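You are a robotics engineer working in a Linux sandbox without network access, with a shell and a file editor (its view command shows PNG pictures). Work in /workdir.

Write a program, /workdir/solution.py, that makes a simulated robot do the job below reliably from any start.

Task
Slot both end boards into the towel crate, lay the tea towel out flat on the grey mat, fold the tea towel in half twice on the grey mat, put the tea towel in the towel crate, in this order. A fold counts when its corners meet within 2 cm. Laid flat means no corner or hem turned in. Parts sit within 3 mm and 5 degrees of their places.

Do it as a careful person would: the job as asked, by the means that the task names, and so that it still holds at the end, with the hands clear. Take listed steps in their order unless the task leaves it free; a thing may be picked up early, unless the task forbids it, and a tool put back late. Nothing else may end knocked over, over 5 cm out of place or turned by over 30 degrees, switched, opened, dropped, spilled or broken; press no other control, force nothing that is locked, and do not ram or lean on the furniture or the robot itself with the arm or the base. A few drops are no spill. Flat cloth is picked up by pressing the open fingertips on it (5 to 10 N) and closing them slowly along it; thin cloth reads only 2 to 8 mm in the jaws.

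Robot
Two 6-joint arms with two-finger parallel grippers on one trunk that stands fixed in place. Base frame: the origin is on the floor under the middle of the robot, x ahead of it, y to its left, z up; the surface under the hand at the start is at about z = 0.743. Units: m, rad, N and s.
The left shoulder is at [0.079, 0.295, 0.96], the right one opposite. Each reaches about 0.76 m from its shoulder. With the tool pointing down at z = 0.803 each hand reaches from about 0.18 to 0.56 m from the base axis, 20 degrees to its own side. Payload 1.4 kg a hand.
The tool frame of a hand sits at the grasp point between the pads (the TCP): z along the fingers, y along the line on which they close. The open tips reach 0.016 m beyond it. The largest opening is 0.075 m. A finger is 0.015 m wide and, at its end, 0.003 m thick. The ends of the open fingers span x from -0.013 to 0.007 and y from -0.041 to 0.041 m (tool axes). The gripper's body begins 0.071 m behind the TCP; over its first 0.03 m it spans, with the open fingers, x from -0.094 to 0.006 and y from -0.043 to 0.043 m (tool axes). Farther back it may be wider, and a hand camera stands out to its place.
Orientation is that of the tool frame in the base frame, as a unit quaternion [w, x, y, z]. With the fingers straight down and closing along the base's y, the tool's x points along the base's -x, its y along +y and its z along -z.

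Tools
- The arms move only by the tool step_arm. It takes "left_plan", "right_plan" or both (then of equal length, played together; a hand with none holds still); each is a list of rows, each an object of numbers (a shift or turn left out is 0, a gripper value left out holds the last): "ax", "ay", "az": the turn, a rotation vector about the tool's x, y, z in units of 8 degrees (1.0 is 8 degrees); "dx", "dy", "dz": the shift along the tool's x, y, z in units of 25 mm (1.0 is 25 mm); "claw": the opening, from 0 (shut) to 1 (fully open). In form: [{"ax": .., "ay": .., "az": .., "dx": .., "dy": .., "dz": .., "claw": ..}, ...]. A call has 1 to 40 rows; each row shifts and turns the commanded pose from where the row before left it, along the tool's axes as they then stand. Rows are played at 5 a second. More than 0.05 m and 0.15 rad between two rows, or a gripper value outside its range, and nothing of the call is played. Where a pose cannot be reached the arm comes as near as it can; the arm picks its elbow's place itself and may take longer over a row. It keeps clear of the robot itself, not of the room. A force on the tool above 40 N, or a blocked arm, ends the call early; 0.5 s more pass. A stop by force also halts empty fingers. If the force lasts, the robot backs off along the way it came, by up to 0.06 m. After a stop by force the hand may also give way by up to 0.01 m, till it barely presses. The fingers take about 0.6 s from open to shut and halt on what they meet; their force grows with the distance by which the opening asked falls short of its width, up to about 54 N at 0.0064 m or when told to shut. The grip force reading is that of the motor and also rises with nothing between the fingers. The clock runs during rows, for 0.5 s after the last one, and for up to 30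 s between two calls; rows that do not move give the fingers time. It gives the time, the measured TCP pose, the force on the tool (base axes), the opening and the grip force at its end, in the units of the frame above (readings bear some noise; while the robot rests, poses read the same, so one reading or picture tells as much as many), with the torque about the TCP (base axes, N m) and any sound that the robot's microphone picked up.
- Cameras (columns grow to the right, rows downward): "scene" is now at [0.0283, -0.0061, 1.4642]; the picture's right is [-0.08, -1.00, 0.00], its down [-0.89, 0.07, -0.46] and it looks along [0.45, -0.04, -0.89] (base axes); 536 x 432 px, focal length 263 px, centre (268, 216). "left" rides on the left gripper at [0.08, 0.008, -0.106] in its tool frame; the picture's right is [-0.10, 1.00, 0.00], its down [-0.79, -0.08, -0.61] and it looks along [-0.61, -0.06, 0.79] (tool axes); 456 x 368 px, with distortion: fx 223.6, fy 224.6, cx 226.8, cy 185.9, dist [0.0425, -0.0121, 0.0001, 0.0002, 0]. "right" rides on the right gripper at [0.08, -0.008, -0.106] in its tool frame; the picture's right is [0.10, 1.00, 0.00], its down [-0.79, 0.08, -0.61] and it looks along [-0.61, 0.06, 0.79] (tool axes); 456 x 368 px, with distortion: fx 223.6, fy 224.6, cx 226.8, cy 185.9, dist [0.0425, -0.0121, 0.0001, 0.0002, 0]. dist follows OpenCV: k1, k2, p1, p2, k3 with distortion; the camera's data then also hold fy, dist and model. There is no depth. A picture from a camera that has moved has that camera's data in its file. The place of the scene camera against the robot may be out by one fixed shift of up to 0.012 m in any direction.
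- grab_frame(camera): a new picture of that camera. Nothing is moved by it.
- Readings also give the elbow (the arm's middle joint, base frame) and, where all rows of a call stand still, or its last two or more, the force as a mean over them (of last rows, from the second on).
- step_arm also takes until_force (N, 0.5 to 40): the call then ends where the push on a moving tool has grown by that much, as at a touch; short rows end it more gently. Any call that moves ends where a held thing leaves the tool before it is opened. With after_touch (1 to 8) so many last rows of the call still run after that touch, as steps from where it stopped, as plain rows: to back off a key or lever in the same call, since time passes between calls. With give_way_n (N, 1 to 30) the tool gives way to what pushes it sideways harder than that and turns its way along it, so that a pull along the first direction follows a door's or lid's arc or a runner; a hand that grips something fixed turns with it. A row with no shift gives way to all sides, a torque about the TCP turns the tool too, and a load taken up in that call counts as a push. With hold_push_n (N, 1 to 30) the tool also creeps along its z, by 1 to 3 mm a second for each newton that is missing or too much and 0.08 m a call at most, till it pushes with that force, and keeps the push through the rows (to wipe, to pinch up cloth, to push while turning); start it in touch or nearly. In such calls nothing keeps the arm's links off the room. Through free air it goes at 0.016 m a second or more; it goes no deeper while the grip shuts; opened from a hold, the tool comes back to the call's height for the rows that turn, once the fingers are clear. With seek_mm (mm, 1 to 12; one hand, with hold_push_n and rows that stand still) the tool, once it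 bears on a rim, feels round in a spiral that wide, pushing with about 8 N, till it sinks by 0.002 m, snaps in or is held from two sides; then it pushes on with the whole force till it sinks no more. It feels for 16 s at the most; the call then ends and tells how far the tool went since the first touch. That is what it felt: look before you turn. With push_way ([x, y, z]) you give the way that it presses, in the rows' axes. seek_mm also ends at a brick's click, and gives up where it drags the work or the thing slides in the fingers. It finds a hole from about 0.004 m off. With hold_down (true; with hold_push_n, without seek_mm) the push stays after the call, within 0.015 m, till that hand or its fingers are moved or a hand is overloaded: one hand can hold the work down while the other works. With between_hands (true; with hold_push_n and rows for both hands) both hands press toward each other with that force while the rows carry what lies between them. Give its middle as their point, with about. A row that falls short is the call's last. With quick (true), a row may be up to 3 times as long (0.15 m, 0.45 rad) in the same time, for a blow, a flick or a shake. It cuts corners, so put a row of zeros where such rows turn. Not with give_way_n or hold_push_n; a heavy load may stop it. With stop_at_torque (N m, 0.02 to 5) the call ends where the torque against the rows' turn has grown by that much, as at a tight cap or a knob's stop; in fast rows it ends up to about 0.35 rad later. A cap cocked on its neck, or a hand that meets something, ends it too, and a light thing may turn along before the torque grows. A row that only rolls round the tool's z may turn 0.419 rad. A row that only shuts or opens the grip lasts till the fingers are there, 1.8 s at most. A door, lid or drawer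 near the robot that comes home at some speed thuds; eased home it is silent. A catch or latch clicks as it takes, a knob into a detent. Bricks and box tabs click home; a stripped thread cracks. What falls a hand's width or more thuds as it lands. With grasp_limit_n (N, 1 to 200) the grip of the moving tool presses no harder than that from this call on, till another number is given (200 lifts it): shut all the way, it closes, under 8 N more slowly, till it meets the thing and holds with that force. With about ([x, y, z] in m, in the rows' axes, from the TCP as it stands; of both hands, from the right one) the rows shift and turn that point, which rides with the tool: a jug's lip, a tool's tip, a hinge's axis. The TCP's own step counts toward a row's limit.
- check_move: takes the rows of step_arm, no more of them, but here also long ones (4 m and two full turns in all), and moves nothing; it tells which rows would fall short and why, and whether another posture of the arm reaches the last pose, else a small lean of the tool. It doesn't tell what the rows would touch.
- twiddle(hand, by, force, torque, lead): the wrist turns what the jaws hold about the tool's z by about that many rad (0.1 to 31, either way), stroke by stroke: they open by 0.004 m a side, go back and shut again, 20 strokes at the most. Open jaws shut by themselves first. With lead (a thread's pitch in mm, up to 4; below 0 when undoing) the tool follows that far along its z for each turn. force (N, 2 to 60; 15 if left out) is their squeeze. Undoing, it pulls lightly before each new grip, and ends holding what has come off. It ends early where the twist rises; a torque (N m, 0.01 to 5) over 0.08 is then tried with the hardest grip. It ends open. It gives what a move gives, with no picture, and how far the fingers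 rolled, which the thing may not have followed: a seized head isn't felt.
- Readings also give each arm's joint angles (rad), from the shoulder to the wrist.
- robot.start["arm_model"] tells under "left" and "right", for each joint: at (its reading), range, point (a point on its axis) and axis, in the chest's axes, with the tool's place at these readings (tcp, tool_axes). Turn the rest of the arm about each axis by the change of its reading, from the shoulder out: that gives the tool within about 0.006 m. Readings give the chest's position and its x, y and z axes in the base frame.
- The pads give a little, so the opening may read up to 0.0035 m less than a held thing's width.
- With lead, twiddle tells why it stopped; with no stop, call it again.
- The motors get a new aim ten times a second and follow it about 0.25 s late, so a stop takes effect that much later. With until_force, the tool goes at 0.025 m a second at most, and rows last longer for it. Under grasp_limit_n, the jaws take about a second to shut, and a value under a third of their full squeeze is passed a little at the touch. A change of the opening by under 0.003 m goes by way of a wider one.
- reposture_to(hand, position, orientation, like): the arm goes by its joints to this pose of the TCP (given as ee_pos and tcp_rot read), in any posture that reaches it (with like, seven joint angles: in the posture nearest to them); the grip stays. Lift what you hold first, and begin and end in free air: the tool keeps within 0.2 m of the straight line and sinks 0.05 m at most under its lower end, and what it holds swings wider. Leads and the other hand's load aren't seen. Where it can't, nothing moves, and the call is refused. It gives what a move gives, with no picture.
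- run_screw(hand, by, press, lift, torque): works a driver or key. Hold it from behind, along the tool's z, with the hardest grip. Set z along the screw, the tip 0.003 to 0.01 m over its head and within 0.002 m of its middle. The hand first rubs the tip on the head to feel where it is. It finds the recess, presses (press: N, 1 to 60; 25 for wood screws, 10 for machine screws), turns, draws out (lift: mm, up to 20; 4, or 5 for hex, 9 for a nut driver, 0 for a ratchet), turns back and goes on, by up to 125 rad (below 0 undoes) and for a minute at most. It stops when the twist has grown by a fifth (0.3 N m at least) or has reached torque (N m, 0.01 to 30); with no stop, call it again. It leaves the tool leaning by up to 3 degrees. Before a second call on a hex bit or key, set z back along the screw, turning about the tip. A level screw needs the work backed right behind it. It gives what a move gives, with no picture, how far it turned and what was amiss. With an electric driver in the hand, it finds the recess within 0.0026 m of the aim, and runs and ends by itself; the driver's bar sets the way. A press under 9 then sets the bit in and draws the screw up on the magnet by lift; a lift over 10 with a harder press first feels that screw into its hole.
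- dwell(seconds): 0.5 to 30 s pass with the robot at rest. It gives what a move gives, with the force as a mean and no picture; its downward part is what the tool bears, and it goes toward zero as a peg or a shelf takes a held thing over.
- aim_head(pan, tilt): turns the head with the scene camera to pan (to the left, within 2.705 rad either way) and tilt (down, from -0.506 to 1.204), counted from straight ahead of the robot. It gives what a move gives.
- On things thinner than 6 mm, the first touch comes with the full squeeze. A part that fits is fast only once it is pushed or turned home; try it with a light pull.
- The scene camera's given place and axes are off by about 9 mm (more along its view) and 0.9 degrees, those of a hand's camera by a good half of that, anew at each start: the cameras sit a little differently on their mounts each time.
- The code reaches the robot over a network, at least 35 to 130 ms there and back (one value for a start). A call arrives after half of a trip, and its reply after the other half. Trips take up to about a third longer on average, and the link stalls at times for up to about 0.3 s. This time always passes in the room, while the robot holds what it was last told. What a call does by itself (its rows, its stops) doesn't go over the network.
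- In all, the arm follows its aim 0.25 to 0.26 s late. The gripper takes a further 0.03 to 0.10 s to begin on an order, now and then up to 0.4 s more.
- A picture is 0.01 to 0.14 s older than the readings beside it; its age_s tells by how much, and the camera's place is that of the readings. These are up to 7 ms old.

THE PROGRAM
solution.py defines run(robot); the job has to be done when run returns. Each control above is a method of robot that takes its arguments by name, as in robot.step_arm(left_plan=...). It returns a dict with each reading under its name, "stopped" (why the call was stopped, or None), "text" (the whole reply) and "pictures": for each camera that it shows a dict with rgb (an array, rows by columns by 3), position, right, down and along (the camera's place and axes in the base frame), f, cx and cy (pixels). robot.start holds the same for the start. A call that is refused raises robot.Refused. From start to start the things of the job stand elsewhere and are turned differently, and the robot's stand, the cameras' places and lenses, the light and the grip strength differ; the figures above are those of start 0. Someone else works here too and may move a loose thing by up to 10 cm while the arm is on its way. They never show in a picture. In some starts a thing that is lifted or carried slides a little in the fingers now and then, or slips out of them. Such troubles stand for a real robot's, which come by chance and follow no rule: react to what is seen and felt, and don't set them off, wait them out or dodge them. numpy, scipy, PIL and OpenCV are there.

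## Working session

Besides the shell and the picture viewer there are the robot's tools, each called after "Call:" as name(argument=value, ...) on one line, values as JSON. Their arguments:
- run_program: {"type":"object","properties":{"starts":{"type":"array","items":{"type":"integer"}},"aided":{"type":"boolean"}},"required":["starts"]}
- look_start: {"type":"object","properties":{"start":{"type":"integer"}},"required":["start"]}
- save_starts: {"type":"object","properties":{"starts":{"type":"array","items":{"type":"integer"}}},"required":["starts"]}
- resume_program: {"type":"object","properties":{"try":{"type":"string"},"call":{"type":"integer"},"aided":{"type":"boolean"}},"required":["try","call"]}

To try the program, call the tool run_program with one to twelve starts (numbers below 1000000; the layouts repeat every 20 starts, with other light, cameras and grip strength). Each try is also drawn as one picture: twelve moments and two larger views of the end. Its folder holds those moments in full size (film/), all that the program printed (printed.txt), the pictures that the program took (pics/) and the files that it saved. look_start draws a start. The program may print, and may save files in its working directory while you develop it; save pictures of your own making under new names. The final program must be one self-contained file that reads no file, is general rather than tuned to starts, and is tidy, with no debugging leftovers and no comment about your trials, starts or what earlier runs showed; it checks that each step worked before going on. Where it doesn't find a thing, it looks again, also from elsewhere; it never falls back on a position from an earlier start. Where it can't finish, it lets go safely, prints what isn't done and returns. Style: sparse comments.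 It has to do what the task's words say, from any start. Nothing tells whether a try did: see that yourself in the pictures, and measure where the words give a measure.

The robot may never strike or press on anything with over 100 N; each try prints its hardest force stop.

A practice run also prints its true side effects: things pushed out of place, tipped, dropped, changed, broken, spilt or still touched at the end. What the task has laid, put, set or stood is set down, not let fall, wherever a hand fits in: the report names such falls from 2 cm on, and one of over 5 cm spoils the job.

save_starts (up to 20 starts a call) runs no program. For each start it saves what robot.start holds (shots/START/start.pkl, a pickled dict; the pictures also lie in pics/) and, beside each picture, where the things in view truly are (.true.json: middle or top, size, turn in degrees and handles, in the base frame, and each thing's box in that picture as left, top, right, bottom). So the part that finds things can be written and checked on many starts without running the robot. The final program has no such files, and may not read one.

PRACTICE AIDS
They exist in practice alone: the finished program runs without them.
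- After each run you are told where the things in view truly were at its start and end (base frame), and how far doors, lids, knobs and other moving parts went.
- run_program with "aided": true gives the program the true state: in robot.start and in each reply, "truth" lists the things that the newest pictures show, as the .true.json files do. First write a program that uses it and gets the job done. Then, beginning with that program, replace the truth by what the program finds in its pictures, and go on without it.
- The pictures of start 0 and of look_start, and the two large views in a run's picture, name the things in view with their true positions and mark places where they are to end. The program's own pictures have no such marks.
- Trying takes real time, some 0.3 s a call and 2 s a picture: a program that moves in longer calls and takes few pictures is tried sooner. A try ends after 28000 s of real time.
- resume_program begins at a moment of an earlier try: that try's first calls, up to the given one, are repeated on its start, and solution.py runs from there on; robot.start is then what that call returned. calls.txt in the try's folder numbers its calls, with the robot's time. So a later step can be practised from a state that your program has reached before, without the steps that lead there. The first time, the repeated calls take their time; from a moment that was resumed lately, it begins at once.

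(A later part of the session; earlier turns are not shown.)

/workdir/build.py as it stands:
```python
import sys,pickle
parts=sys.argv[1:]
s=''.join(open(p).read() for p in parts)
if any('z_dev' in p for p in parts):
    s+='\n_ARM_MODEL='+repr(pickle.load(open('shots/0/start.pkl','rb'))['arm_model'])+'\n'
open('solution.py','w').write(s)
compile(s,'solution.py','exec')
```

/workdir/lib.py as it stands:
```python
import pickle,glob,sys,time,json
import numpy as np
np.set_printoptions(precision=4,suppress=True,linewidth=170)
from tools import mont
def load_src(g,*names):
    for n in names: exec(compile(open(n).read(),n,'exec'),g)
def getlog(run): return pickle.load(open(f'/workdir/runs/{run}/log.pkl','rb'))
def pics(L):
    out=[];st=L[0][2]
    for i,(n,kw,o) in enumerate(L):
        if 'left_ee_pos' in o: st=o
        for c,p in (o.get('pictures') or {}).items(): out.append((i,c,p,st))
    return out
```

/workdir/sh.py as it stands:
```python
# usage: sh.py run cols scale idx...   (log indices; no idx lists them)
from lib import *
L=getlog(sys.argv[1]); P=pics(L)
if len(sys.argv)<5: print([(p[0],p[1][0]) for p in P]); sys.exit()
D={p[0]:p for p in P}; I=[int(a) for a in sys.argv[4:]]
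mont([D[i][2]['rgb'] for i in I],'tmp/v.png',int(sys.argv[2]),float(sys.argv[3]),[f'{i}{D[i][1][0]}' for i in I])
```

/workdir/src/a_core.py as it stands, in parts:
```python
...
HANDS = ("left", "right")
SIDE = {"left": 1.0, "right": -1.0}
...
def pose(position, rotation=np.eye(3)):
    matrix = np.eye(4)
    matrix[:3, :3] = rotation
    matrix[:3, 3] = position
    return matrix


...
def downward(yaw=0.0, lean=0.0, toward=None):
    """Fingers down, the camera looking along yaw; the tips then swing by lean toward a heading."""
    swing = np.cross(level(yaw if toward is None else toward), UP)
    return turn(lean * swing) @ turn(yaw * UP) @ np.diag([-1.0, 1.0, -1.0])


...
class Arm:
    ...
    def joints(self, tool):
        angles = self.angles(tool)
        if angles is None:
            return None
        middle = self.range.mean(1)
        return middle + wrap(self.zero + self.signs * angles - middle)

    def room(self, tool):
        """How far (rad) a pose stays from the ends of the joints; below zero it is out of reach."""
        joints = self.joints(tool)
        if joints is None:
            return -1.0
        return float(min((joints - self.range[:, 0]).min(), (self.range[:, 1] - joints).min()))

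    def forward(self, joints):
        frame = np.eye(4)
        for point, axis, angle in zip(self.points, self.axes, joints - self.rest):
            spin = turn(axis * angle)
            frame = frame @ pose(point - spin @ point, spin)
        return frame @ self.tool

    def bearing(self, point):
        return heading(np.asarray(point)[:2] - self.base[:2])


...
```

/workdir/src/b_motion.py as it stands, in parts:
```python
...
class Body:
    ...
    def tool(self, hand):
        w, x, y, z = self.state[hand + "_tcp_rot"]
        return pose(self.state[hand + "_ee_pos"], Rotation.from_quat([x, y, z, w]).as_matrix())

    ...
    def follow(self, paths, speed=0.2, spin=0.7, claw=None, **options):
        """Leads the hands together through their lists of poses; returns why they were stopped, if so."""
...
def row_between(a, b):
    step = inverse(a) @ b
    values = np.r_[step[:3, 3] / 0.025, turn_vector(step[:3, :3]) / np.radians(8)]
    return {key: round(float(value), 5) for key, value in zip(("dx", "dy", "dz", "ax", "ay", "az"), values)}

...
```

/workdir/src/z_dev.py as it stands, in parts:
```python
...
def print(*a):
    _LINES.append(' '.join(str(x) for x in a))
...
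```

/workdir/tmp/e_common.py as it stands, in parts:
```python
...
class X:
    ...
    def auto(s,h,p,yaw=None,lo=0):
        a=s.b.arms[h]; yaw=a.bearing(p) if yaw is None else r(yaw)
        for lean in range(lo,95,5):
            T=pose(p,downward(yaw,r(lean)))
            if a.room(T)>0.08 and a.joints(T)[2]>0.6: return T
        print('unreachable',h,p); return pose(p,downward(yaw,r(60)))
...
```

```bash
cd /workdir && cat src/c_edges.py src/d_world.py src/z_dev.py
```

```text
# ---------------------------------------------------------------- edge fitting

COLOURS = {"table": (143, 178, 212), "mat": (85, 90, 94), "wood": (226, 188, 124),
           "board": (225, 228, 228), "room": (150, 145, 135)}
SIDE_SHADE = {"wood": (0.66, 0.56, 0.42), "board": (0.72, 0.72, 0.72), "mat": (0.9, 0.9, 0.9), "table": (0.9, 0.9, 0.9)}


class Box:
    """A block of some material; it belongs to a part, in whose frame it is given."""

    def __init__(self, part, material, centre, size, fine=False):
        self.part, self.material, self.fine = part, material, fine
        self.centre, self.half = np.array(centre, float), np.array(size, float) / 2

    def edges(self):
        for axis in range(3):
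            for u, v in ((-1, -1), (-1, 1), (1, -1), (1, 1)):
                a, b = np.roll([-1, u, v], axis), np.roll([1, u, v], axis)
                if self.half[2] > 0.003 or min(a[2], b[2]) > 0:
                    yield self.centre + a * self.half, self.centre + b * self.half


def first_hit(boxes, frames, origin, rays):
    """Depth and expected log colour of what each ray meets first."""
    depth = np.full(len(rays), np.inf)
    colour = np.tile(np.log(COLOURS["room"]), (len(rays), 1))
    for box in boxes:
        frame = frames[box.part]
        start = apply(inverse(frame), origin) - box.centre
        way = rays @ frame[:3, :3]
        way[np.abs(way) < 1e-9] = 1e-9
        near = (-np.sign(way) * box.half - start) / way
        far = (np.sign(way) * box.half - start) / way
        entry = near.max(1)
        hit = (entry < far.min(1)) & (entry > 0) & (entry < depth)
        depth[hit] = entry[hit]
        sideways = np.abs(frame[2, :3])[near[hit].argmax(1)] < 0.7
        colour[hit] = np.log(COLOURS[box.material]) + sideways[:, None] * np.log(SIDE_SHADE[box.material])
    return depth, colour


def sample(image, pixels, border=cv2.BORDER_REPLICATE, outside=0):
    pixels = np.asarray(pixels, np.float32)
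    flat = pixels.reshape(len(pixels), -1, 2)
    values = cv2.remap(image, flat, None, cv2.INTER_LINEAR, borderMode=border, borderValue=outside)
    return values.reshape(pixels.shape[:-1] + image.shape[2:])


class Matches:
    """Points on the edges of modelled parts, each with the line in the picture on which it was seen."""

    def __init__(self, view, boxes, frames, reach, parts=None, camera=None):
        self.view = view
        camera = view.pose if camera is None else camera
        self.part, self.point = np.zeros(0, str), np.zeros((0, 3))
        self.pixel = self.normal = np.zeros((0, 2))
        self.expected = self.part
        found = [edge for box in boxes if (parts is None or box.part in parts) and (reach < 5 or not box.fine)
                 for a, b in box.edges() for edge in self.spread(box.part, a, b, frames[box.part], camera)]
        if not found:
            return
        part, point, pixel, normal, depth = map(np.concatenate, zip(*found))
        sides = np.concatenate([pixel, pixel + 1.2 * normal, pixel - 1.2 * normal])
        met, colour = first_hit(boxes, frames, camera[:3, 3], view.rays(sides, camera))
        _, ahead, behind = np.split(colour, 3)
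        change = ahead - behind
        keep = (met[:len(pixel)] > depth - 0.001) & (np.linalg.norm(change, axis=1) > 0.3)
        keep &= sample(view.hidden, pixel, cv2.BORDER_CONSTANT, 1) == 0
        if not keep.any():
            return
        part, point, pixel, normal, change = (v[keep] for v in (part, point, pixel, normal, change))
        offset, good = self.search(pixel, normal, change, reach)
        self.expected = part
        self.part, self.point, self.normal = part[good], point[good], normal[good]
        self.pixel = (pixel + offset[:, None] * normal)[good]

    def spread(self, part, a, b, frame, camera):
        share = np.linspace(0, 1, 25)
        local = apply(inverse(camera) @ frame, a + share[:, None] * (b - a))
        front = local[:, 2] > 0.04
        if front.sum() < 2:
            return
        pixels = self.view.project(local[front], np.eye(4))
        run = np.linalg.norm(pixels - pixels[0], axis=1)
        if run[-1] < 5:
            return
        points = a + np.interp(np.linspace(2.5, run[-1] - 2.5, int(run[-1] / 4)), run, share[front])[:, None] * (b - a)
        local = apply(inverse(camera) @ frame, points)
        along = (pixels[-1] - pixels[0]) / run[-1]
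        pixels = self.view.project(local, np.eye(4))
        inside = ((pixels > 4) & (pixels < np.array(self.view.rgb.shape[1::-1]) - 5)).all(1)
        count = int(inside.sum())
        if count:
            yield np.full(count, part), points[inside], pixels[inside], np.tile([-along[1], along[0]], (count, 1)), local[inside, 2]

    def search(self, pixel, normal, change, reach):
        steps = np.arange(-reach - 1.5, reach + 1.6, 0.5)
        line = pixel[:, None] + steps[None, :, None] * normal[:, None]
        along = (normal[:, ::-1] * [1, -1])[:, None]
        profile = sum(sample(self.view.smooth, line + k * along) for k in (-1.3, 0, 1.3)) / 3
        covered = ndimage.maximum_filter1d(sample(self.view.hidden, line, cv2.BORDER_CONSTANT, 1), 7, axis=1)[:, 3:-3]
        logs = np.log(profile + 4)
        jump = stress_hue(logs[:, 6:] - logs[:, :-6])
        wanted = stress_hue(change)
        size = np.linalg.norm(wanted, axis=1)[:, None]
        agreeing = np.einsum("nsc,nc->ns", jump, wanted) / size
        astray = np.sqrt(np.maximum((jump ** 2).sum(2) - agreeing ** 2, 0))
        score = np.minimum((agreeing - 0.6 * astray) / size, 0.8)
        slope = np.linalg.norm(profile[:, 2:] - profile[:, :-2], axis=2)
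        left, middle, right = slope[:, 1:-3], slope[:, 2:-2], slope[:, 3:-1]
        score[(middle < left) | (middle <= right) | (covered > 0)] = 0
        best = (score * (1 - 0.4 * np.abs(steps[3:-3]) / reach)).argmax(1)
        pick = np.arange(len(best)), best
        fraction = 0.5 * (right[pick] - left[pick]) / np.maximum(2 * middle[pick] - left[pick] - right[pick], 1e-6)
        return steps[3:-3][best] + 0.5 * np.clip(fraction, -1, 1), score[pick] > 0.15

    def misfit(self, frames, camera):
        world = np.zeros_like(self.point)
        for part in np.unique(self.part):
            mine = self.part == part
            world[mine] = apply(frames[part], self.point[mine])
        return ((self.view.project(world, camera) - self.pixel) * self.normal).sum(1)

    def support(self, frames, camera, part=None, within=1.2):
        """The number of edge points that fit, and their share of those that should show."""
        fits = np.abs(self.misfit(frames, camera)) < within
        if part is None:
            return int(fits.sum()), fits.sum() / max(len(self.expected), 1)
        count = int((fits & (self.part == part)).sum())
        return count, count / max((self.expected == part).sum(), 1)


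def stress_hue(logs):
    return logs - 0.55 * logs.mean(-1, keepdims=True)


def nudged(frame, by):
    """A frame shifted and turned about its own origin along the outer axes."""
    return pose(frame[:3, 3] + by[:3], turn(by[3:6]) @ frame[:3, :3])


def robust_fit(misfit, values, spread, scale, rounds=4):
    """Gauss-Newton with Cauchy weights; the values are drawn toward zero as their spread says."""
    values, spread = np.array(values, float), np.asarray(spread, float)
    errors = misfit(values)
    slopes = np.array([(misfit(values + 0.01 * step) - errors) / 0.01 for step in np.diag(spread)]).T
    for _ in range(rounds):
        weighted = slopes.T * (0.25 / (scale ** 2 + errors ** 2))
        values -= spread * np.linalg.solve(weighted @ slopes + np.eye(len(values)), weighted @ errors + values / spread)
        errors = misfit(values)
    return values


# ---------------------------------------------------------------- the things of the job

TABLE_Z, MAT_Z = 0.74, 0.743
MAT = 0.49
TABLE = np.array([0.7, 1.2])
CRATE = np.array([0.358, 0.252, 0.06])
PLANK = 0.008
SLOT_X = 0.165
BOARD = np.array([0.234, 0.008, 0.066])
TOWEL = np.array([0.45, 0.30])


def furniture():
    boxes = [Box("table", "table", (0, 0, -0.001), (*TABLE, 0.002)),
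             Box("mat", "mat", (0, 0, 0.0015), (MAT, MAT, 0.003)),
             Box("crate", "wood", (0, 0, PLANK / 2), (*CRATE[:2], PLANK))]
    for side in (-1, 1):
        boxes.append(Box("crate", "wood", (0, side * (CRATE[1] - PLANK) / 2, CRATE[2] / 2), (CRATE[0], PLANK, CRATE[2])))
        for x in (-SLOT_X - 0.0088, -SLOT_X + 0.0088, SLOT_X - 0.0088, SLOT_X + 0.0088):
            centre = (x, side * (CRATE[1] / 2 - 1.5 * PLANK), (CRATE[2] + PLANK) / 2)
            boxes.append(Box("crate", "wood", centre, (0.0075, PLANK, CRATE[2] - PLANK), fine=True))
    return boxes


def finger_ends(width):
    return np.array([[0.007, side * (width / 2 + 0.0015), 0.0135] for side in (-1, 1)])


def gripper_mask(view, mount, width):
    """Where the hand's own fingers and body show in its camera."""
    mask = np.zeros(view.rgb.shape[:2], np.uint8)
    shapes = [[(x, y, z) for x, z in ((-0.004, -0.055), (-0.07, -0.055), (-0.02, -0.14)) for y in (-0.07, 0.07)]]
    for side in (-1, 1):
        outline = [(0.006, 0, TIP), (0.006, 0.004, TIP), (-0.013, 0, TIP), (-0.001, 0.019, -0.02), (-0.004, 0.032, -0.056),
                   (-0.004, 0, -0.056), (-0.08, 0, -0.056)]
        shapes.append([(x, side * (width / 2 + y), z) for x, y, z in outline])
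    for shape in shapes:
        cv2.fillConvexPoly(mask, cv2.convexHull(np.int32(view.project(np.array(shape), mount).round())), 1)
    return cv2.dilate(mask, np.ones((3, 3)))


def find_fingertips(views, mount, width):
    """Pixels of both fingertips: the fingers are what stays dark in all pictures of a hand's camera."""
    brightest = np.max([view.smooth.max(2) for view in views], axis=0)
    tips = []
    for column, row in np.int32(views[0].project(finger_ends(width), mount)):
        window = brightest[row - 40:row + 60, column - 45:column + 45]
        finger, ground = np.percentile(window[-20:], 12), np.median(window[:60])
        fine = cv2.resize(window, None, fx=4, fy=4, interpolation=cv2.INTER_LINEAR)
        labels, count = ndimage.label(fine < (finger + ground) / 2)
        if count == 0 or ground < finger + 40:
            return None
        rows, columns = np.nonzero(labels == np.bincount(labels[-80:].ravel(), minlength=2)[1:].argmax() + 1)
        end = rows < rows.min() + 12
        tips.append((np.array([columns[end].mean(), rows.min()]) + 0.5) / 4 - 0.5 + (column - 45, row - 40))
    return np.array(tips)

import pickle as _pickle, time as _time, traceback as _tb
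class _Spy:
    def __init__(s, robot):
        s.r=robot; s.start=robot.start; s.Refused=robot.Refused; s.log=[('start',{},robot.start)]; s.n=0; s.time=0; s.truth=robot.start.get('truth')
        if 'arm_model' not in s.start: s.start['arm_model']=_ARM_MODEL
    def __getattr__(s, name):
        def call(**kw):
            out=getattr(s.r,name)(**kw); s.n+=1
            s.log.append((name,kw,{k:v for k,v in out.items() if k!='text' or out['stopped'] or 'sound' in out['text'] or len(kw)>2}))
            s.time=out.get('time',s.time)
            if 'truth' in out: s.truth=out['truth']
            return out
        return call
_run=run
import builtins as _bi
_LINES=[]
def print(*a):
    _LINES.append(' '.join(str(x) for x in a))
def note(*a):
    print(f'[{SPY.n} {SPY.time:.0f}s]',*[np.round(np.asarray(x,float),4).tolist() if isinstance(x,(np.ndarray,float,np.floating)) else x for x in a])
def run(robot):
    global SPY
    SPY=_Spy(robot); t=_time.time(); c=_time.process_time()
    try: _run(SPY)
    except Exception: print('CRASH',_tb.format_exc()[-600:])
    _pickle.dump(SPY.log,open('log.pkl','wb'))
    open('out.txt','w').write('\n'.join(_LINES)+'\n')
    for l in _LINES:
        if l.startswith(('CRASH','Not done','Done','!')): _bi.print(l)
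    _bi.print('wall',round(_time.time()-t),'cpu',round(_time.process_time()-c))
```

```bash
cd /workdir && cat tmp/e_common.py tmp/e3.py tmp/e4.py tmp/e5.py tmp/fit4.py tmp/fit6.py tmp/fit1.py tmp/ov.py
```

```text
r=np.radians
def P(x,y,z,yaw=0,lean=0,toward=None): return pose([x,y,z],downward(r(yaw),r(lean),None if toward is None else r(toward)))
class X:
    def __init__(s,robot): s.b=Body(robot); s.t0=_time.time(); s.robot=robot
    def corners(s):
        return np.array([t for t in s.b.state['truth'] if t['name']=='tea towel'][0]['own_corners'])
    def rep(s,tag,*hs):
        st=s.b.state; t=[t for t in st.get('truth',[]) if t['name']=='tea towel']
        print(SPY.n,tag,st['time'],round(_time.time()-s.t0),[(st[h+'_ee_pos'],st[h+'_wrist_force'],st[h+'_grip_width']) for h in hs],*[(k,v) for k,v in st.items() if isinstance(v,str) and k not in('text','stopped')], (np.int32(np.round(np.array(t[0]['own_corners'])*1000)).tolist(),t[0]['lies_open']) if t and tag[0]=='T' else '')
    def auto(s,h,p,yaw=None,lo=0):
        a=s.b.arms[h]; yaw=a.bearing(p) if yaw is None else r(yaw)
        for lean in range(lo,95,5):
            T=pose(p,downward(yaw,r(lean)))
            if a.room(T)>0.08 and a.joints(T)[2]>0.6: return T
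        print('unreachable',h,p); return pose(p,downward(yaw,r(60)))
    def pinch(s,goals,claw=0.6,push=6):
        b=s.b
        b.follow({h:[shifted(T,[0,0,0.05])] for h,T in goals.items()},claw=claw)
        b.follow({h:[T] for h,T in goals.items()},speed=0.08)
        b.play({h:[{}]*8+[{'claw':c} for c in np.linspace(claw,0,9)[1:]] for h in goals},hold_push_n=push); s.rep('T pinch',*goals)
        for h in goals: b.look(h)
        b.follow({h:[shifted(b.tool(h),[0,0,0.06])] for h in goals},speed=0.1); s.rep('T lifted',*goals)
        return all(b.width(h)>0.0003 for h in goals)
    def park(s):
        b=s.b
        b.follow({h:[s.auto(h,[0.33,SIDE[h]*0.3,0.97]),P(0.2,SIDE[h]*0.56,0.97,SIDE[h]*62)] for h in HANDS if abs(b.tool(h)[1,3])<0.5},speed=0.24)

def run(robot):
    x=X(robot); b=x.b; A=x.auto
    b.follow({'left':[A('left',[0.46,0.31,0.88])],'right':[A('right',[0.3,-0.35,0.95])]})
    x.pinch({'left':A('left',[0.46,0.31,0.765])},claw=0.8)
    b.move('left',A('left',[0.48,0.28,1.0]),A('left',[0.48,0.26,1.2]),A('left',[0.43,0.0,1.2]),A('left',[0.42,-0.15,1.2])); x.rep('T hang','left')
    b.move('left',*[A('left',[0.42,-0.15+0.3*k,1.17-0.3*k]) for k in np.linspace(0,1,6)],speed=0.12); x.rep('T laid','left')
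    b.look('scene')
    c=x.corners(); i=c[:,1].argmin(); p=c[i]+0.025*unit(at(b.tool('left')[:3,3]-c[i],0)); p[2]=0.762
    b.move('right',shifted(A('right',p,45),[0,0,0.13])); b.look('right')
    for k in range(3):
        if x.pinch({'right':A('right',p+[0,0.01*k,0],80)}): break
    b.follow({'left':[A('left',[0.45,0.08,1.0]),A('left',[0.5,0.05,1.14]),A('left',[0.62,0.05,1.14])],'right':[A('right',[0.45,-0.19,1.0]),A('right',[0.5,-0.19,1.14]),A('right',[0.62,-0.19,1.14])]}); x.rep('T hang',*HANDS)
    b.look('scene')
    b.follow({h:[A(h,[0.62-0.33*k,-0.07+SIDE[h]*0.12,1.11-0.33*k]) for k in np.linspace(0,1,6)] for h in HANDS},speed=0.12); x.rep('T laid',*HANDS)
    b.play({h:[{'claw':0.6},{}] for h in HANDS})
    b.follow({h:[shifted(b.tool(h),[0,0,0.12])] for h in HANDS}); x.rep('T free')
    b.look('left'); b.look('right')
    x.park(); b.look('scene')
    for rnd in range(2):
        c=x.corners(); m=np.array([t for t in b.state['truth'] if t['name']=='tea towel'][0]['centre'])
        pairs=[(i,(i+d)%4) for i in range(4) for d in (1,-1)]
        i,j=max(pairs,key=lambda p:c[p[0],1]-c[p[1],1]+(c[p[0],0]+c[p[1],0])*0.3*rnd)
        G={h:A(h,at(c[k]+0.025*unit(m-c[k]),0.762)) for h,k in zip(HANDS,(i,j))}
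        b.follow({h:[A(h,[0.33,SIDE[h]*0.3,0.97]),A(h,at(G[h][:3,3],0.88))] for h in HANDS})
        x.pinch(G)
        b.follow({h:[A(h,[0.45,-0.07+SIDE[h]*0.14,1.0]),A(h,[0.5,-0.07+SIDE[h]*0.15,1.14]),A(h,[0.62,-0.07+SIDE[h]*0.155,1.14])] for h in HANDS}); x.rep('T hang',*HANDS)
        b.look('scene')
        b.follow({h:[A(h,[0.62-0.34*k,-0.07+SIDE[h]*0.155,1.08-0.31*k]) for k in np.linspace(0,1,6)] for h in HANDS},speed=0.12); x.rep('T laid',*HANDS)
        b.play({h:[{'claw':0.6},{}] for h in HANDS})
        b.follow({h:[shifted(b.tool(h),[0,0,0.17])] for h in HANDS}); x.rep('T free')
        b.look('left'); b.look('right')
        x.park(); b.look('scene')

def run(robot):
    x=X(robot); b=x.b; A=x.auto
    b.look('scene'); b.state=robot.dwell(seconds=0.5)
    for rnd in range(2):
        c=x.corners(); m=np.array([t for t in b.state['truth'] if t['name']=='tea towel'][0]['centre'])
        pairs=[(i,(i+d)%4) for i in range(4) for d in (1,-1)]
        i,j=max(pairs,key=lambda p:c[p[0],1]-c[p[1],1]-(c[p[0],0]+c[p[1],0])*0.3)
        G={h:A(h,at(c[k]+0.03*unit(m-c[k]),0.762),-SIDE[h]*45) for h,k in zip(HANDS,(i,j))}
        b.follow({h:[A(h,[0.33,SIDE[h]*0.3,0.97]),shifted(G[h],[0,0,.1])] for h in HANDS})
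        b.look('left'); b.look('right')
        x.pinch(G,claw=0.5)
        b.follow({h:[A(h,[0.42,-0.07+SIDE[h]*0.15,0.98],lo=10),A(h,[0.5,-0.07+SIDE[h]*0.15,1.14]),A(h,[0.62,-0.07+SIDE[h]*0.155,1.14])] for h in HANDS}); x.rep('T hang',*HANDS)
        b.look('scene')
        b.follow({h:[A(h,[0.62-0.36*k,-0.07+SIDE[h]*0.155,1.08-0.31*k]) for k in np.linspace(0,1,6)] for h in HANDS},speed=0.12); x.rep('T laid',*HANDS)
        b.look('left'); b.look('right')
        b.play({h:[{'claw':0.4},{}] for h in HANDS})
        b.follow({h:[shifted(b.tool(h),[0,0,0.17])] for h in HANDS}); x.rep('T free')
        b.look('left'); b.look('right')
        x.park(); b.look('scene')

def run(robot):
    x=X(robot); b=x.b
    rng=np.random.default_rng(1)
    x.park(); b.look('scene'); b.look('left'); b.look('right')
    for h in HANDS:
        s=SIDE[h]; a=b.arms[h]
        b.move(h,x.auto(h,[0.33,s*0.3,0.97]))
        T0=P(0.42,s*0.12-0.05,0.95,-s*35,15); q0=a.joints(T0)
        for j in range(6):
            for d in (-1,1):
                b.move(h,a.forward(q0+0.1*d*np.eye(6)[j]),T0); b.look(h)
        n=0
        while n<24:
            p=np.array([rng.uniform(.28,.6),s*rng.uniform(-.15,.45),rng.uniform(.87,1.0)])
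            T=pose(p,downward(a.bearing(p)+rng.uniform(-1.5,1.5),rng.uniform(0,.6),a.bearing(p)+rng.uniform(-1.5,1.5)))
            if a.room(T)<0.15 or a.joints(T)[2]<0.7: continue
            c=apply(T,[.08,0,-.108]); d=T[:3,:3]@[-.35,0,.93]; g=c+d*(.74-c[2])/d[2]
            if not(.25<g[0]<.7 and -.5<g[1]<.2): continue
            n+=1; b.move(h,T); x.rep('p'); b.look(h)
        b.move(h,x.auto(h,[0.33,s*0.3,0.97]),P(0.2,s*0.56,0.97,s*62))
from lib import *
load_src(globals(),'src/a_core.py','src/c_edges.py','src/d_world.py')
def tool(st,h):
    w,x,y,z=st[h+'_tcp_rot']; return pose(st[h+'_ee_pos'],Rotation.from_quat([x,y,z,w]).as_matrix())
F={'crate':pose([.405,-.465,.74]),'mat':pose([.445,-.07,.74]),'table':pose([.53,-.07,.74])}
if __name__=='__main__':
  B=furniture(); ims=[]; DATA={}
  for run in ['007_start%d'%s for s in (0,6,13,16,19,9)]+['003_start11']:
    L=getlog(run); P=pics(L)
    for h in HANDS:
        PP=[p for p in P if p[1]==h]; vs=[View(p[2]) for p in PP]
        Ms=[inverse(tool(p[3],h))@v.told for p,v in zip(PP,vs)]
        M0=pose(np.mean([m[:3,3] for m in Ms],0),Rotation.from_matrix([m[:3,:3] for m in Ms]).mean().as_matrix())
        w=PP[0][3][h+'_grip_width']
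        tips=find_fingertips(vs,M0,w)
        x=robust_fit(lambda x:(vs[0].project(finger_ends(w),nudged(M0,x))-tips).ravel()*100,np.zeros(6),[.005]*3+[.003]*3,1e9*0+1,1) if 0 else optimize.least_squares(lambda x:np.r_[(vs[0].project(finger_ends(w),nudged(M0,x))-tips).ravel()/.3,x/([.005]*3+[.008]*3)],np.zeros(6)).x
        mount=nudged(M0,x)
        print(run,h,(M0[:3,3]*1000).round(2),np.degrees(turn_vector(M0[:3,:3])).round(2),tips.ravel().round(1),(x[:3]*1000).round(1),np.degrees(x[3:]).round(2))
        gm=gripper_mask(vs[0],mount,w)
        im=vs[1].rgb.copy(); im[cv2.morphologyEx(gm,cv2.MORPH_GRADIENT,np.ones((2,2)))>0]=(0,255,0); ims.append(im)
        for v,p in zip(vs,PP):
            v.hidden=gm; x=np.zeros(6)
            for reach in (25,12,6,3,2):
                M=Matches(v,B,F,reach,None,nudged(v.told,x))
                x=robust_fit(lambda x:M.misfit(F,nudged(v.told,x)),x,[.015]*3+[.05]*3,reach/5)
            v.pose=nudged(v.told,x); n,sh=M.support(F,v.pose)
            T=v.pose@inverse(mount); e=M.misfit(F,v.pose); ok=np.abs(e)<1
            J=np.array([(M.misfit(F,nudged(T,1e-4*s)@mount)-e)[ok]/1e-4 for s in np.eye(6)]).T
            DATA.setdefault((run,h),[]).append(dict(i=p[0],q=np.array(p[3][h+'_joint angles'])[[0,1,3,4,5,6]],told=v.told@inverse(M0),true=T,H=J.T@J,n=n,sh=sh))
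  pickle.dump(DATA,open('tmp/data.pkl','wb'))
  mont(ims[:6],'tmp/v.png',3,.9)
from fit5 import *
def feats(A,x,kind):
    q=x['q']; J=jac(A,q); T=x['told']; R=T[:3,:3]
    Z=np.zeros((3,3)); cols=[np.block([[R,Z],[Z,R]])]; sd=[.005]*3+[.01]*3
    Jv=J.copy(); Jv[3:]=0; Jw=J.copy(); Jw[:3]=0
    w=apply(T,[-.044,0,-.1])
    # gravity lever per joint
    tau=J[2]+np.cross(J[3:].T,w-T[:3,3])[:,2]
    if 'j' in kind: cols.append(J); sd+=[.03]*6
    if 'v' in kind: cols.append(Jv); sd+=[.015]*6
    if 'w' in kind: cols.append(Jw); sd+=[.03]*6
    if 's' in kind: cols.append((J*tau)[:,1:5]); sd+=[.03]*4
    if 'S' in kind: cols+= [(Jv*tau)[:,1:5],(Jw*tau)[:,1:5]]; sd+=[.03]*8
    if 'g' in kind: cols.append(J*(q-[.4,.5,1.4,1,1.57,0])); sd+=[.01]*6
    if 'b' in kind:
        p=T[:3,3]-A.base; cols.append(np.block([[np.eye(3),np.cross(np.eye(3),p).T],[Z,np.eye(3)]])); sd+=[.004]*3+[.01]*3
    return np.hstack(cols),np.array(sd)
for kind in ('jb','jsb','jsbg'):
    tot=[];PS=[]
    for key,D in DATA.items():
        A=Arm(d['arm_model'][key[1]],pose([0,0,.96])); D=[x for x in (D[:3]+D[14:] if len(D)>20 else D) if x['n']>120 and x['sh']>.6]
        X=[feats(A,x,kind) for x in D]; sd=X[0][1]; X=[a for a,_ in X]; Y=[diff(x['told'],x['true']) for x in D]
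        W=[np.linalg.inv(np.linalg.inv(x['H']+np.eye(6))*.5+np.diag([.0005]*3+[.001]*3)**2) for x in D]
        H=np.diag(sd**-2)+sum(a.T@w@a for a,w in zip(X,W)); p=np.linalg.solve(H,sum(a.T@w@y for a,w,y in zip(X,W,Y)))
        tot.append(np.mean([(y-a@p)@w@(y-a@p) for a,w,y in zip(X,W,Y)])/6); PS.append(p)
    print(kind,np.round(tot,1))
    if kind=='jsb':
        PS=np.array(PS); PS=np.c_[PS[:,:3]*1000,np.degrees(PS[:,3:16]),PS[:,16:19]*1000,np.degrees(PS[:,19:])]; print(PS.round(1)); print(PS.mean(0).round(1)); print(PS.std(0).round(1))
from lib import *
load_src(globals(),'src/a_core.py','src/c_edges.py')
def crate_boxes(wall=.008,cl=.008,slot=.010,dep=.010):
    B=[Box('crate','wood',(0,0,.004),(.358,.252,.008))]
    for s in (-1,1):
        B.append(Box('crate','wood',(0,s*(.126-wall/2),.03),(.358,wall,.06)))
        for e in (-1,1):
            for k in (0,1): B.append(Box('crate','wood',(e*(.179-cl/2-k*(cl+slot)),s*(.126-wall-dep/2),.034),(cl,dep,.052),True))
    return B
def show(v,M,frames,cam,sc=2):
    im=cv2.resize(v.rgb,None,fx=sc,fy=sc,interpolation=cv2.INTER_CUBIC)
    e=M.misfit(frames,cam)
    for p,n,d in zip(M.pixel,M.normal,e):
        cv2.circle(im,tuple(np.int32(((p+n*d+.5)*sc-.5)*16)),12,(0,255,0) if abs(d)<.7 else (255,0,0),-1,cv2.LINE_AA,4)
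    return im
if __name__=='__main__':
  for s in (0,6,11):
    P=pics(getlog(f'003_start{s}'))
    v=View(P[44][2])
    B=crate_boxes()+[Box('mat','mat',(0,0,.0015),(.49,.49,.003)),Box('table','table',(0,0,-.001),(.7,1.2,.002))]
    F={'crate':pose([.405,-.465,.74]),'mat':pose([.445,-.07,.74]),'table':pose([.52,-.03,.74])}
    x=np.zeros(6)
    for reach in (14,6,3,2):
        M=Matches(v,B,F,reach,('mat','crate'),nudged(v.told,x))
        x=robust_fit(lambda x:M.misfit(F,nudged(v.told,x)),x,[.01]*3+[.02]*3,reach/5)
    v.pose=nudged(v.told,x)
    print(x[:3],np.degrees(x[3:]),M.support(F,v.pose),np.median(np.abs(M.misfit(F,v.pose))))
    l=np.log(v.smooth+4); m=(l[...,2]-l[...,0]); ref=sample(m,v.project(np.array([[.42,.5,.74]])))[0]
    m=(m>ref-.17)&(v.smooth[...,2]>140)
    c=max(cv2.findContours(m.astype(np.uint8),cv2.RETR_EXTERNAL,cv2.CHAIN_APPROX_NONE)[0],key=cv2.contourArea)
    q=cv2.approxPolyN(cv2.convexHull(c),4).reshape(-1,2)
    print(v.on_level(q,.74)[:,:2].ravel())
from lib import *
load_src(globals(),'src/a_core.py')
def rect(cx,cy,sx,sy,z):
    c=np.array([[cx-sx/2,cy-sy/2,z],[cx+sx/2,cy-sy/2,z],[cx+sx/2,cy+sy/2,z],[cx-sx/2,cy+sy/2,z]])
    return [(c[i],c[(i+1)%4]) for i in range(4)]
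S=rect(.445,-.07,.49,.49,.743)+rect(.405,-.465,.358,.252,.748)+rect(.405,-.465+.122,.358,.008,.8)+rect(.405,-.465-.122,.358,.008,.8)
def draw(v,S,cam=None,col=(0,255,0),im=None,sc=1):
    if im is None: im=cv2.resize(v.rgb,None,fx=sc,fy=sc,interpolation=cv2.INTER_CUBIC)
    for a,b in S:
        P=np.linspace(a,b,30); ok=apply(inverse(v.pose if cam is None else cam),P)[:,2]>0.02
        p=(v.project(P[ok],cam)+0.5)*sc-0.5
        if len(p)>1: cv2.polylines(im,[np.int32(p*16)],False,col,1,cv2.LINE_AA,4)
    return im
if __name__=='__main__':
  ims=[]
  for s in (0,6,11):
    P=pics(getlog(f'003_start{s}'))
    for k in (15,34,44):
        ims.append(draw(View(P[k][2]),S))
  mont(ims,'tmp/v.png',3,1)
```

View /workdir/start0/pics/000_scene.png

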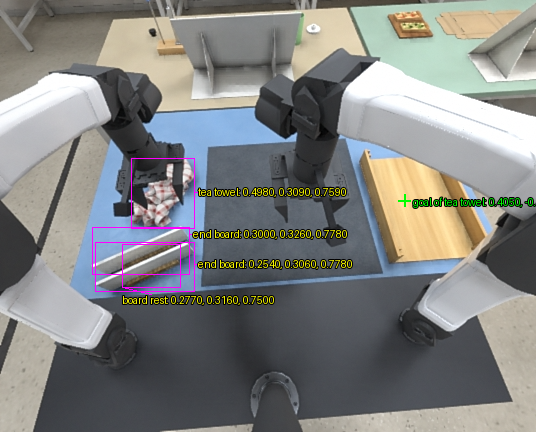

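```bash
cd /workdir && cat shots/0/pics/*scene*.true.json | head -150; cat tmp/fit2.py tmp/fit3.py
```

```text
{"time_s": 0.0, "things": [{"name": "end board", "centre": [0.254, 0.306, 0.778], "size": [0.234, 0.008, 0.066], "yaw": -67.0, "tilt": 0, "foot_top_z": [0.745, 0.811], "box": [95, 242, 194, 291]}, {"name": "end board", "centre": [0.3, 0.326, 0.778], "size": [0.234, 0.008, 0.066], "yaw": -67.0, "tilt": 0, "foot_top_z": [0.745, 0.811], "box": [92, 227, 189, 274]}, {"name": "tea towel", "centre": [0.498, 0.309, 0.759], "corners": [[0.407, 0.394, 0.744], [0.403, 0.274, 0.741], [0.64, 0.245, 0.745], [0.616, 0.364, 0.744]], "top_z": 0.798, "own_corners": [[0.451, 0.386, 0.741], [0.403, 0.274, 0.741], [0.595, 0.3, 0.741], [0.554, 0.376, 0.741]], "lies_open": 0.24, "box": [131, 158, 194, 228]}, {"name": "grey mat", "top": [0.445, -0.07, 0.743], "size": [0.49, 0.49], "yaw": -90.0}, {"name": "towel crate", "top": [0.405, -0.465, 0.748], "size": [0.228, 0.302], "yaw": -90.0}, {"name": "board rest", "centre": [0.277, 0.316, 0.75], "size": [0.14, 0.08, 0.02], "yaw": -67.0, "tilt": 0, "foot_top_z": [0.74, 0.76], "box": [122, 244, 180, 287]}]}from fit1 import *
def world(truth,**k):
    B=crate_boxes(**k)+[Box('mat','mat',(0,0,.0015),(.49,.49,.003)),Box('table','table',(0,0,-.001),(.7,1.2,.002))]
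    F={'crate':pose([.405,-.465,.74]),'mat':pose([.445,-.07,.74]),'table':pose([.53,-.07,.74])}
    for i,t in enumerate([t for t in truth if t['name']=='end board']):
        B.append(Box(f'b{i}','board',(0,0,0),(.234,.008,.066))); F[f'b{i}']=pose(t['centre'],turn(UP*np.radians(t['yaw'])))
    return B,F
def gmask(vs):
    a=np.array([v.smooth for v in vs]); m=(np.sort(a.max(-1),0)[-2]<105).astype(np.uint8); m[:140]=0; m[300:]=1
    return cv2.dilate(cv2.morphologyEx(m,cv2.MORPH_CLOSE,np.ones((15,15))),np.ones((5,5)))
if __name__=='__main__':
  ims=[];DATA={}
  for s in (0,6,11):
    L=getlog(f'003_start{s}'); P=pics(L); d=L[0][2]
    B,F=world(d['truth'])
    for h in HANDS:
        A=Arm(d['arm_model'][h],pose([0,0,.96]))
        PP=[p for p in P if p[1]==h][:13]; vs=[View(p[2]) for p in PP]; gm=gmask(vs)
        for v,p in zip(vs,PP):
            v.hidden=gm; x=np.zeros(6); t=time.time()
            for reach in (25,12,6,3,2):
                M=Matches(v,B,F,reach,('mat','crate','table'),nudged(v.told,x))
                x=robust_fit(lambda x:M.misfit(F,nudged(v.told,x)),x,[.015]*3+[.05]*3,reach/5)
            v.pose=nudged(v.told,x); E=inverse(v.told)@v.pose
            q=np.array(p[3][h+'_joint angles'])[A.used]
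            n,sh=M.support(F,v.pose)
            if s==0: print(h,p[0],(E[:3,3]*1000).round(1),np.degrees(turn_vector(E[:3,:3])).round(2),n,round(sh,2),np.median(np.abs(M.misfit(F,v.pose))).round(2),q.round(1),round(time.time()-t,2))
            DATA.setdefault((s,h),[]).append((p[0],q,v.told,v.pose,n,sh,v.lens,np.array([apply(F[a],b) for a,b in zip(M.part,M.point)]),M.pixel,M.normal))
            if s==0 and h=='right' and p[0] in(9,29): ims.append(show(v,M,F,v.pose))
  pickle.dump(DATA,open('tmp/data.pkl','wb'))
  mont(ims,'tmp/v.png',2,1)
from fit2 import *
DATA=pickle.load(open('tmp/data.pkl','rb'))
d=pickle.load(open('shots/0/start.pkl','rb'))
for (s,h),D in DATA.items():
    A=Arm(d['arm_model'][h],pose([0,0,.96]))
    D=[x for x in D if x[4]>80]
    Ts=[A.forward(x[1]) for x in D]
    def cam(x,T,p):
        q=x[1]
        w=apply(T,A.wrist); r=norm((w-A.base)[:2]); 
        dq=p[6:12].copy(); dq[1]+=p[12]*(r-.3); dq[2]+=p[13]*np.sin(q[1]+q[2]-.24); dq[3]+=p[14]*np.sin(q[1]+q[2]+q[3])
        return A.forward(q+dq)@pose(p[:3],turn(p[3:6]))@inverse(T)@x[2]
    def res(p,each=False):
        out=[]
        for x,T in zip(D,Ts):
            l=apply(inverse(cam(x,T,p)),x[7]); u=(l/l[:,2:])@x[6][:2].T
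            out.append(((u-x[8])*x[9]).sum(1))
        return out if each else np.concatenate(out)
    p=np.zeros(15)
    for sc in (10,3,1,1): p=robust_fit(lambda p:res(p)[::5],p,[.005]*3+[.01]*3+[.03]*6+[.03]*3,sc)
    print(s,h,(p[:3]*1000).round(1),np.degrees(p[3:6]).round(2),np.degrees(p[6:12]).round(2),np.degrees(p[12:]).round(2),np.array([np.sqrt(np.mean(e**2)) for e in res(p,True)]).round(1))
# geometry
V=[]
for s in (0,6,11):
    L=getlog(f'003_start{s}'); P=[p for p in pics(L) if p[1]=='right'][:13]; vs=[View(p[2]) for p in P]; gm=gmask(vs)
    for v,x in zip(vs,DATA[s,'right']):
        if x[0] in (9,14,19,29,34): v.hidden=gm; v.pose=x[3]; V.append(v)
B,F=world([],dep=.008)
rows=[]
for v in V:
    x=np.zeros(6)
    for reach in (3,2):
        M=Matches(v,B,F,reach,('crate',),nudged(v.pose,x))
        x=robust_fit(lambda x:M.misfit(F,nudged(v.pose,x)),x,[.003]*3+[.01]*3,reach/5)
    c=nudged(v.pose,x); e=M.misfit(F,c)
    J=np.array([(M.misfit({'crate':shifted(F['crate'],1e-3*np.eye(3)[k])},c)-e) for k in range(3)]).T*np.sign(M.point)
    for p,j,ee in zip(np.abs(M.point),J,e): rows.append((p,j,ee))
for k,vals in ((0,(.179,.171,.161,.153)),(1,(.126,.118,.110))):
    for val in vals:
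        a=[-e/j[k] for p,j,e in rows if abs(p[k]-val)<1e-5 and abs(j[k])>.6]
        print(k,val,len(a),np.percentile(a,[25,50,75]).round(2))
```

```bash
cd /workdir && ./py sh.py 006_start4; cat runs/006_start4/out.txt | cut -c1-330
```

```text
[(1, 's'), (4, 'l'), (5, 'r'), (9, 'l'), (10, 'r'), (13, 's'), (15, 'l'), (16, 'r'), (19, 'l'), (20, 'r'), (22, 's'), (24, 'l'), (25, 'r'), (29, 'l'), (30, 'r'), (33, 's'), (35, 'l'), (36, 'r'), (39, 'l'), (40, 'r'), (42, 's')]
8 T pinch 128.0 22 [([0.299, 0.0978, 0.7641], [0.2, -0.7, 0.3], 0.0041), ([0.3059, -0.2321, 0.7617], [-1.6, -1.3, 3.0], 0.0059)] ('stopped in row 15 (left hand)', 'the held thing left the tool; the commanded pose is now the measured one') ([[536, 125, 744], [285, 121, 746], [298, -256, 744], [434, -294, 744]], 0.74)
11 T lifted 130.2 30 [([0.2994, 0.0981, 0.819], [-0.3, 0.0, -0.9], 0.0041), ([0.3069, -0.2326, 0.8196], [-2.7, -1.1, 0.2], 0.0041)] ([[535, 125, 744], [287, 121, 799], [294, -258, 744], [421, -290, 744]], 0.74)
12 T hang 133.8 38 [([0.6172, 0.086, 1.1399], [-7.2, 3.0, -4.4], 0.0041), ([0.6169, -0.2258, 1.1422], [-10.4, -1.3, -7.4], 0.0041)] ([[759, 103, 900], [628, 90, 1103], [524, 90, 744], [465, -78, 744]], 0.27)
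14 T laid 139.0 50 [([0.2718, 0.0774, 0.7676], [3.1, -1.8, 0.1], 0.0046), ([0.2629, -0.2237, 0.7678], [3.4, 1.9, -1.8], 0.0041)] ([[500, 173, 753], [265, 103, 748], [524, 89, 744], [466, -77, 744]], 0.34)
18 T free 142.0 55 [] ([[502, 170, 748], [267, 118, 754], [524, 89, 744], [466, -77, 744]], 0.34)
28 T pinch 161.7 84 [([0.4893, 0.1415, 0.7621], [-4.2, 0.6, 9.1], 0.0023), ([0.4722, -0.0446, 0.7599], [-1.4, -1.4, 8.6], 0.0028)] ([[489, 159, 744], [270, 117, 753], [524, 89, 744], [462, -73, 744]], 0.32)
31 T lifted 162.8 88 [([0.4878, 0.1424, 0.7654], [0.4, 0.2, -0.1], 0.0021), ([0.4731, -0.0428, 0.7786], [-8.8, -4.8, -0.2], 0.0026)] ('left hand out of reach, approached as far as the arm can', 'row 2 (row 2: the arm would meet the other arm; short by 0.01 m and 0.0 rad)') ([[489, 159, 744], [269, 117, 753], [524, 89, 744], [464
32 T hang 166.6 98 [([0.6167, 0.0844, 1.1429], [-10.0, 4.1, -6.8], 0.002), ([0.6219, -0.2229, 1.127], [-9.5, -0.6, -7.1], 0.0022)] ([[627, 84, 1112], [716, 122, 864], [597, -241, 869], [644, -219, 1085]], 0.2)
34 T laid 171.9 108 [([0.2658, 0.0812, 0.7672], [1.7, -1.3, 1.2], 0.002), ([0.2697, -0.2222, 0.77], [5.0, 0.3, -1.1], 0.0022)] ([[259, 81, 744], [555, 113, 762], [477, -279, 744], [265, -234, 744]], 0.72)
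38 T free 174.8 113 [] ([[263, 89, 744], [555, 113, 762], [475, -278, 744], [267, -245, 755]], 0.73)
```

```bash
cd /workdir && ./py sh.py 006_start4 3 1.0 4 9 15 5 10 19 36 39 40
```

```text
(no output)
```

View /workdir/tmp/v.png

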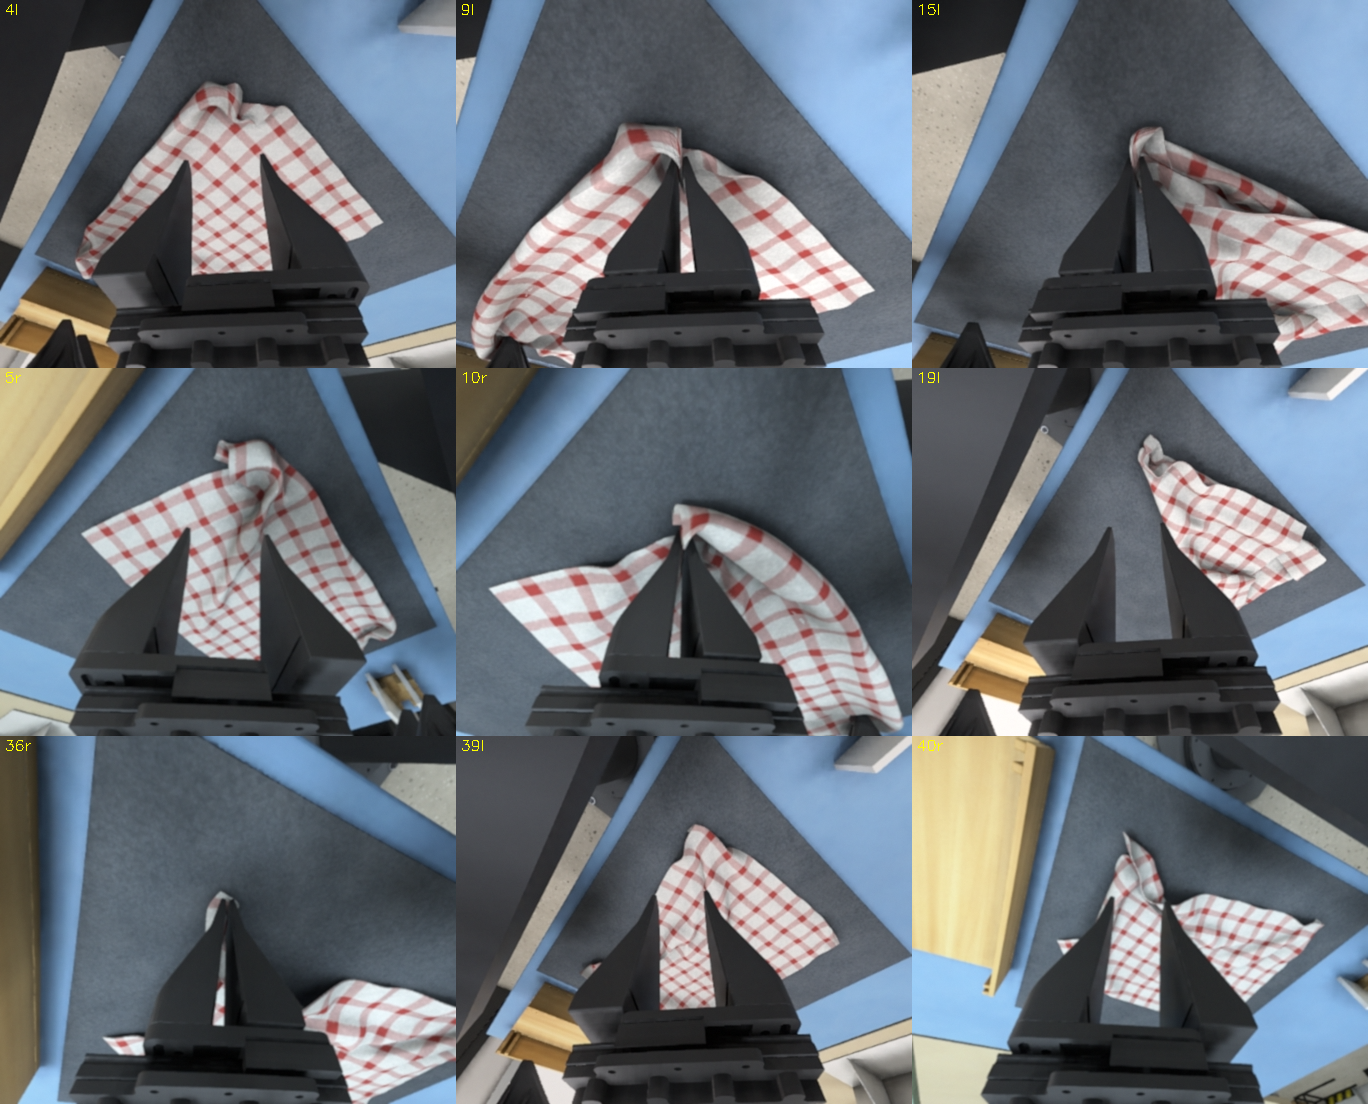

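```bash
cd /workdir && cat > tmp/e6.py <<'EOF'

def run(robot):
    x=X(robot); b=x.b
    rng=np.random.default_rng(int(abs(robot.start['left_ee_pos'][0])*1e4))
    b.follow({h:[x.auto(h,[0.33,SIDE[h]*0.3,0.97])] for h in HANDS})
    def rnd(h,p):
        a=b.arms[h]
        for k in range(30):
            T=pose(p,downward(a.bearing(p)+rng.uniform(-1.9,1.9),rng.uniform(0,.9),a.bearing(p)+rng.uniform(-2.5,2.5)))
            if a.room(T)>0.1 and a.joints(T)[2]>0.5: return T
    out=[]
    while len(out)<260:
        two=len(out)<180
        if two:
            p=np.array([rng.uniform(.25,.5),rng.uniform(-.2,.2),rng.uniform(.77,.9)])
            G={h:rnd(h,p+rng.uniform(-.04,.04,3)*[1,1,0.3]) for h in HANDS}
        else:
            h=HANDS[len(out)%2]; G={h:rnd(h,np.array([rng.uniform(.1,.27),SIDE[h]*rng.uniform(-.3,.5),rng.uniform(.76,.95)]))}
        if any(T is None for T in G.values()): continue
        Q={h:np.linspace(b.arms[h].joints(b.tool(h)),b.arms[h].joints(T),40) for h,T in G.items()}
        s=1-(1-np.linspace(0,1,41))**1.7
        Q={h:q[0]+s[:,None]*(q[-1]-q[0]) for h,q in Q.items()}
        F={h:[b.arms[h].forward(q) for q in Q[h]] for h in G}
        try: o=robot.check_move(**{h+'_plan':[row_between(p,q) for p,q in zip(F[h],F[h][1:])] for h in G})
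        except robot.Refused as e: print(e); continue
        out.append((Q,o['text']))
    _pickle.dump(out,open('cm.pkl','wb'))
EOF
python3 build.py src/a_core.py src/b_motion.py tmp/e_common.py tmp/e6.py src/z_dev.py
```

```text
(no output)
```

Call:
run_program(starts=[0,6], aided=true)

```text
start 0: the program ran to its end; ended at 23 s after 261 calls; force stops 0; side effects: none; picture: runs/008_start0/film.png
truly, at the start (base frame, m): end board middle [0.254, 0.306, 0.778], turned -67.0 degrees; end board middle [0.3, 0.326, 0.778], turned -67.0 degrees; tea towel middle [0.498, 0.309, 0.759], its own corners [[0.451, 0.386, 0.741], [0.403, 0.274, 0.741], [0.595, 0.3, 0.741], [0.554, 0.376, 0.741]], 24% lying open; grey mat top [0.445, -0.07, 0.743], turned -90.0 degrees; towel crate top [0.405, -0.465, 0.748], turned -90.0 degrees; board rest middle [0.277, 0.316, 0.75], turned -67.0 degrees
truly, at the end (base frame, m): end board middle [0.254, 0.306, 0.778], turned -67.0 degrees; end board middle [0.3, 0.326, 0.778], turned -67.0 degrees; tea towel middle [0.498, 0.309, 0.759], its own corners [[0.451, 0.386, 0.741], [0.403, 0.274, 0.741], [0.595, 0.3, 0.741], [0.554, 0.376, 0.741]], 24% lying open; grey mat top [0.445, -0.07, 0.743], turned -90.0 degrees; towel crate top [0.405, -0.465, 0.748], turned -90.0 degrees; board rest middle [0.277, 0.316, 0.75], turned -67.0 degrees; towel crate middle [0.405, -0.465, 0.77], turned -90.0 degrees
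wall 82 cpu 6

start 6: the program ran to its end; ended at 34 s after 261 calls; force stops 0; side effects: none; picture: runs/008_start6/film.png
truly, at the start (base frame, m): end board middle [0.275, 0.32, 0.778], turned -83.0 degrees; end board middle [0.324, 0.327, 0.778], turned -83.0 degrees; tea towel middle [0.498, 0.309, 0.759], its own corners [[0.451, 0.386, 0.741], [0.403, 0.274, 0.741], [0.595, 0.3, 0.741], [0.554, 0.376, 0.741]], 24% lying open; grey mat top [0.445, -0.07, 0.743], turned -90.0 degrees; towel crate top [0.405, -0.465, 0.748], turned -90.0 degrees; board rest middle [0.3, 0.324, 0.75], turned -83.0 degrees
truly, at the end (base frame, m): end board middle [0.275, 0.32, 0.778], turned -83.0 degrees; end board middle [0.324, 0.327, 0.778], turned -83.0 degrees; tea towel middle [0.498, 0.309, 0.759], its own corners [[0.451, 0.386, 0.741], [0.403, 0.274, 0.741], [0.595, 0.3, 0.741], [0.554, 0.376, 0.741]], 24% lying open; grey mat top [0.445, -0.07, 0.743], turned -90.0 degrees; towel crate top [0.405, -0.465, 0.748], turned -90.0 degrees; board rest middle [0.3, 0.324, 0.75], turned -83.0 degrees; towel crate middle [0.405, -0.465, 0.77], turned -90.0 degrees
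wall 85 cpu 6
```

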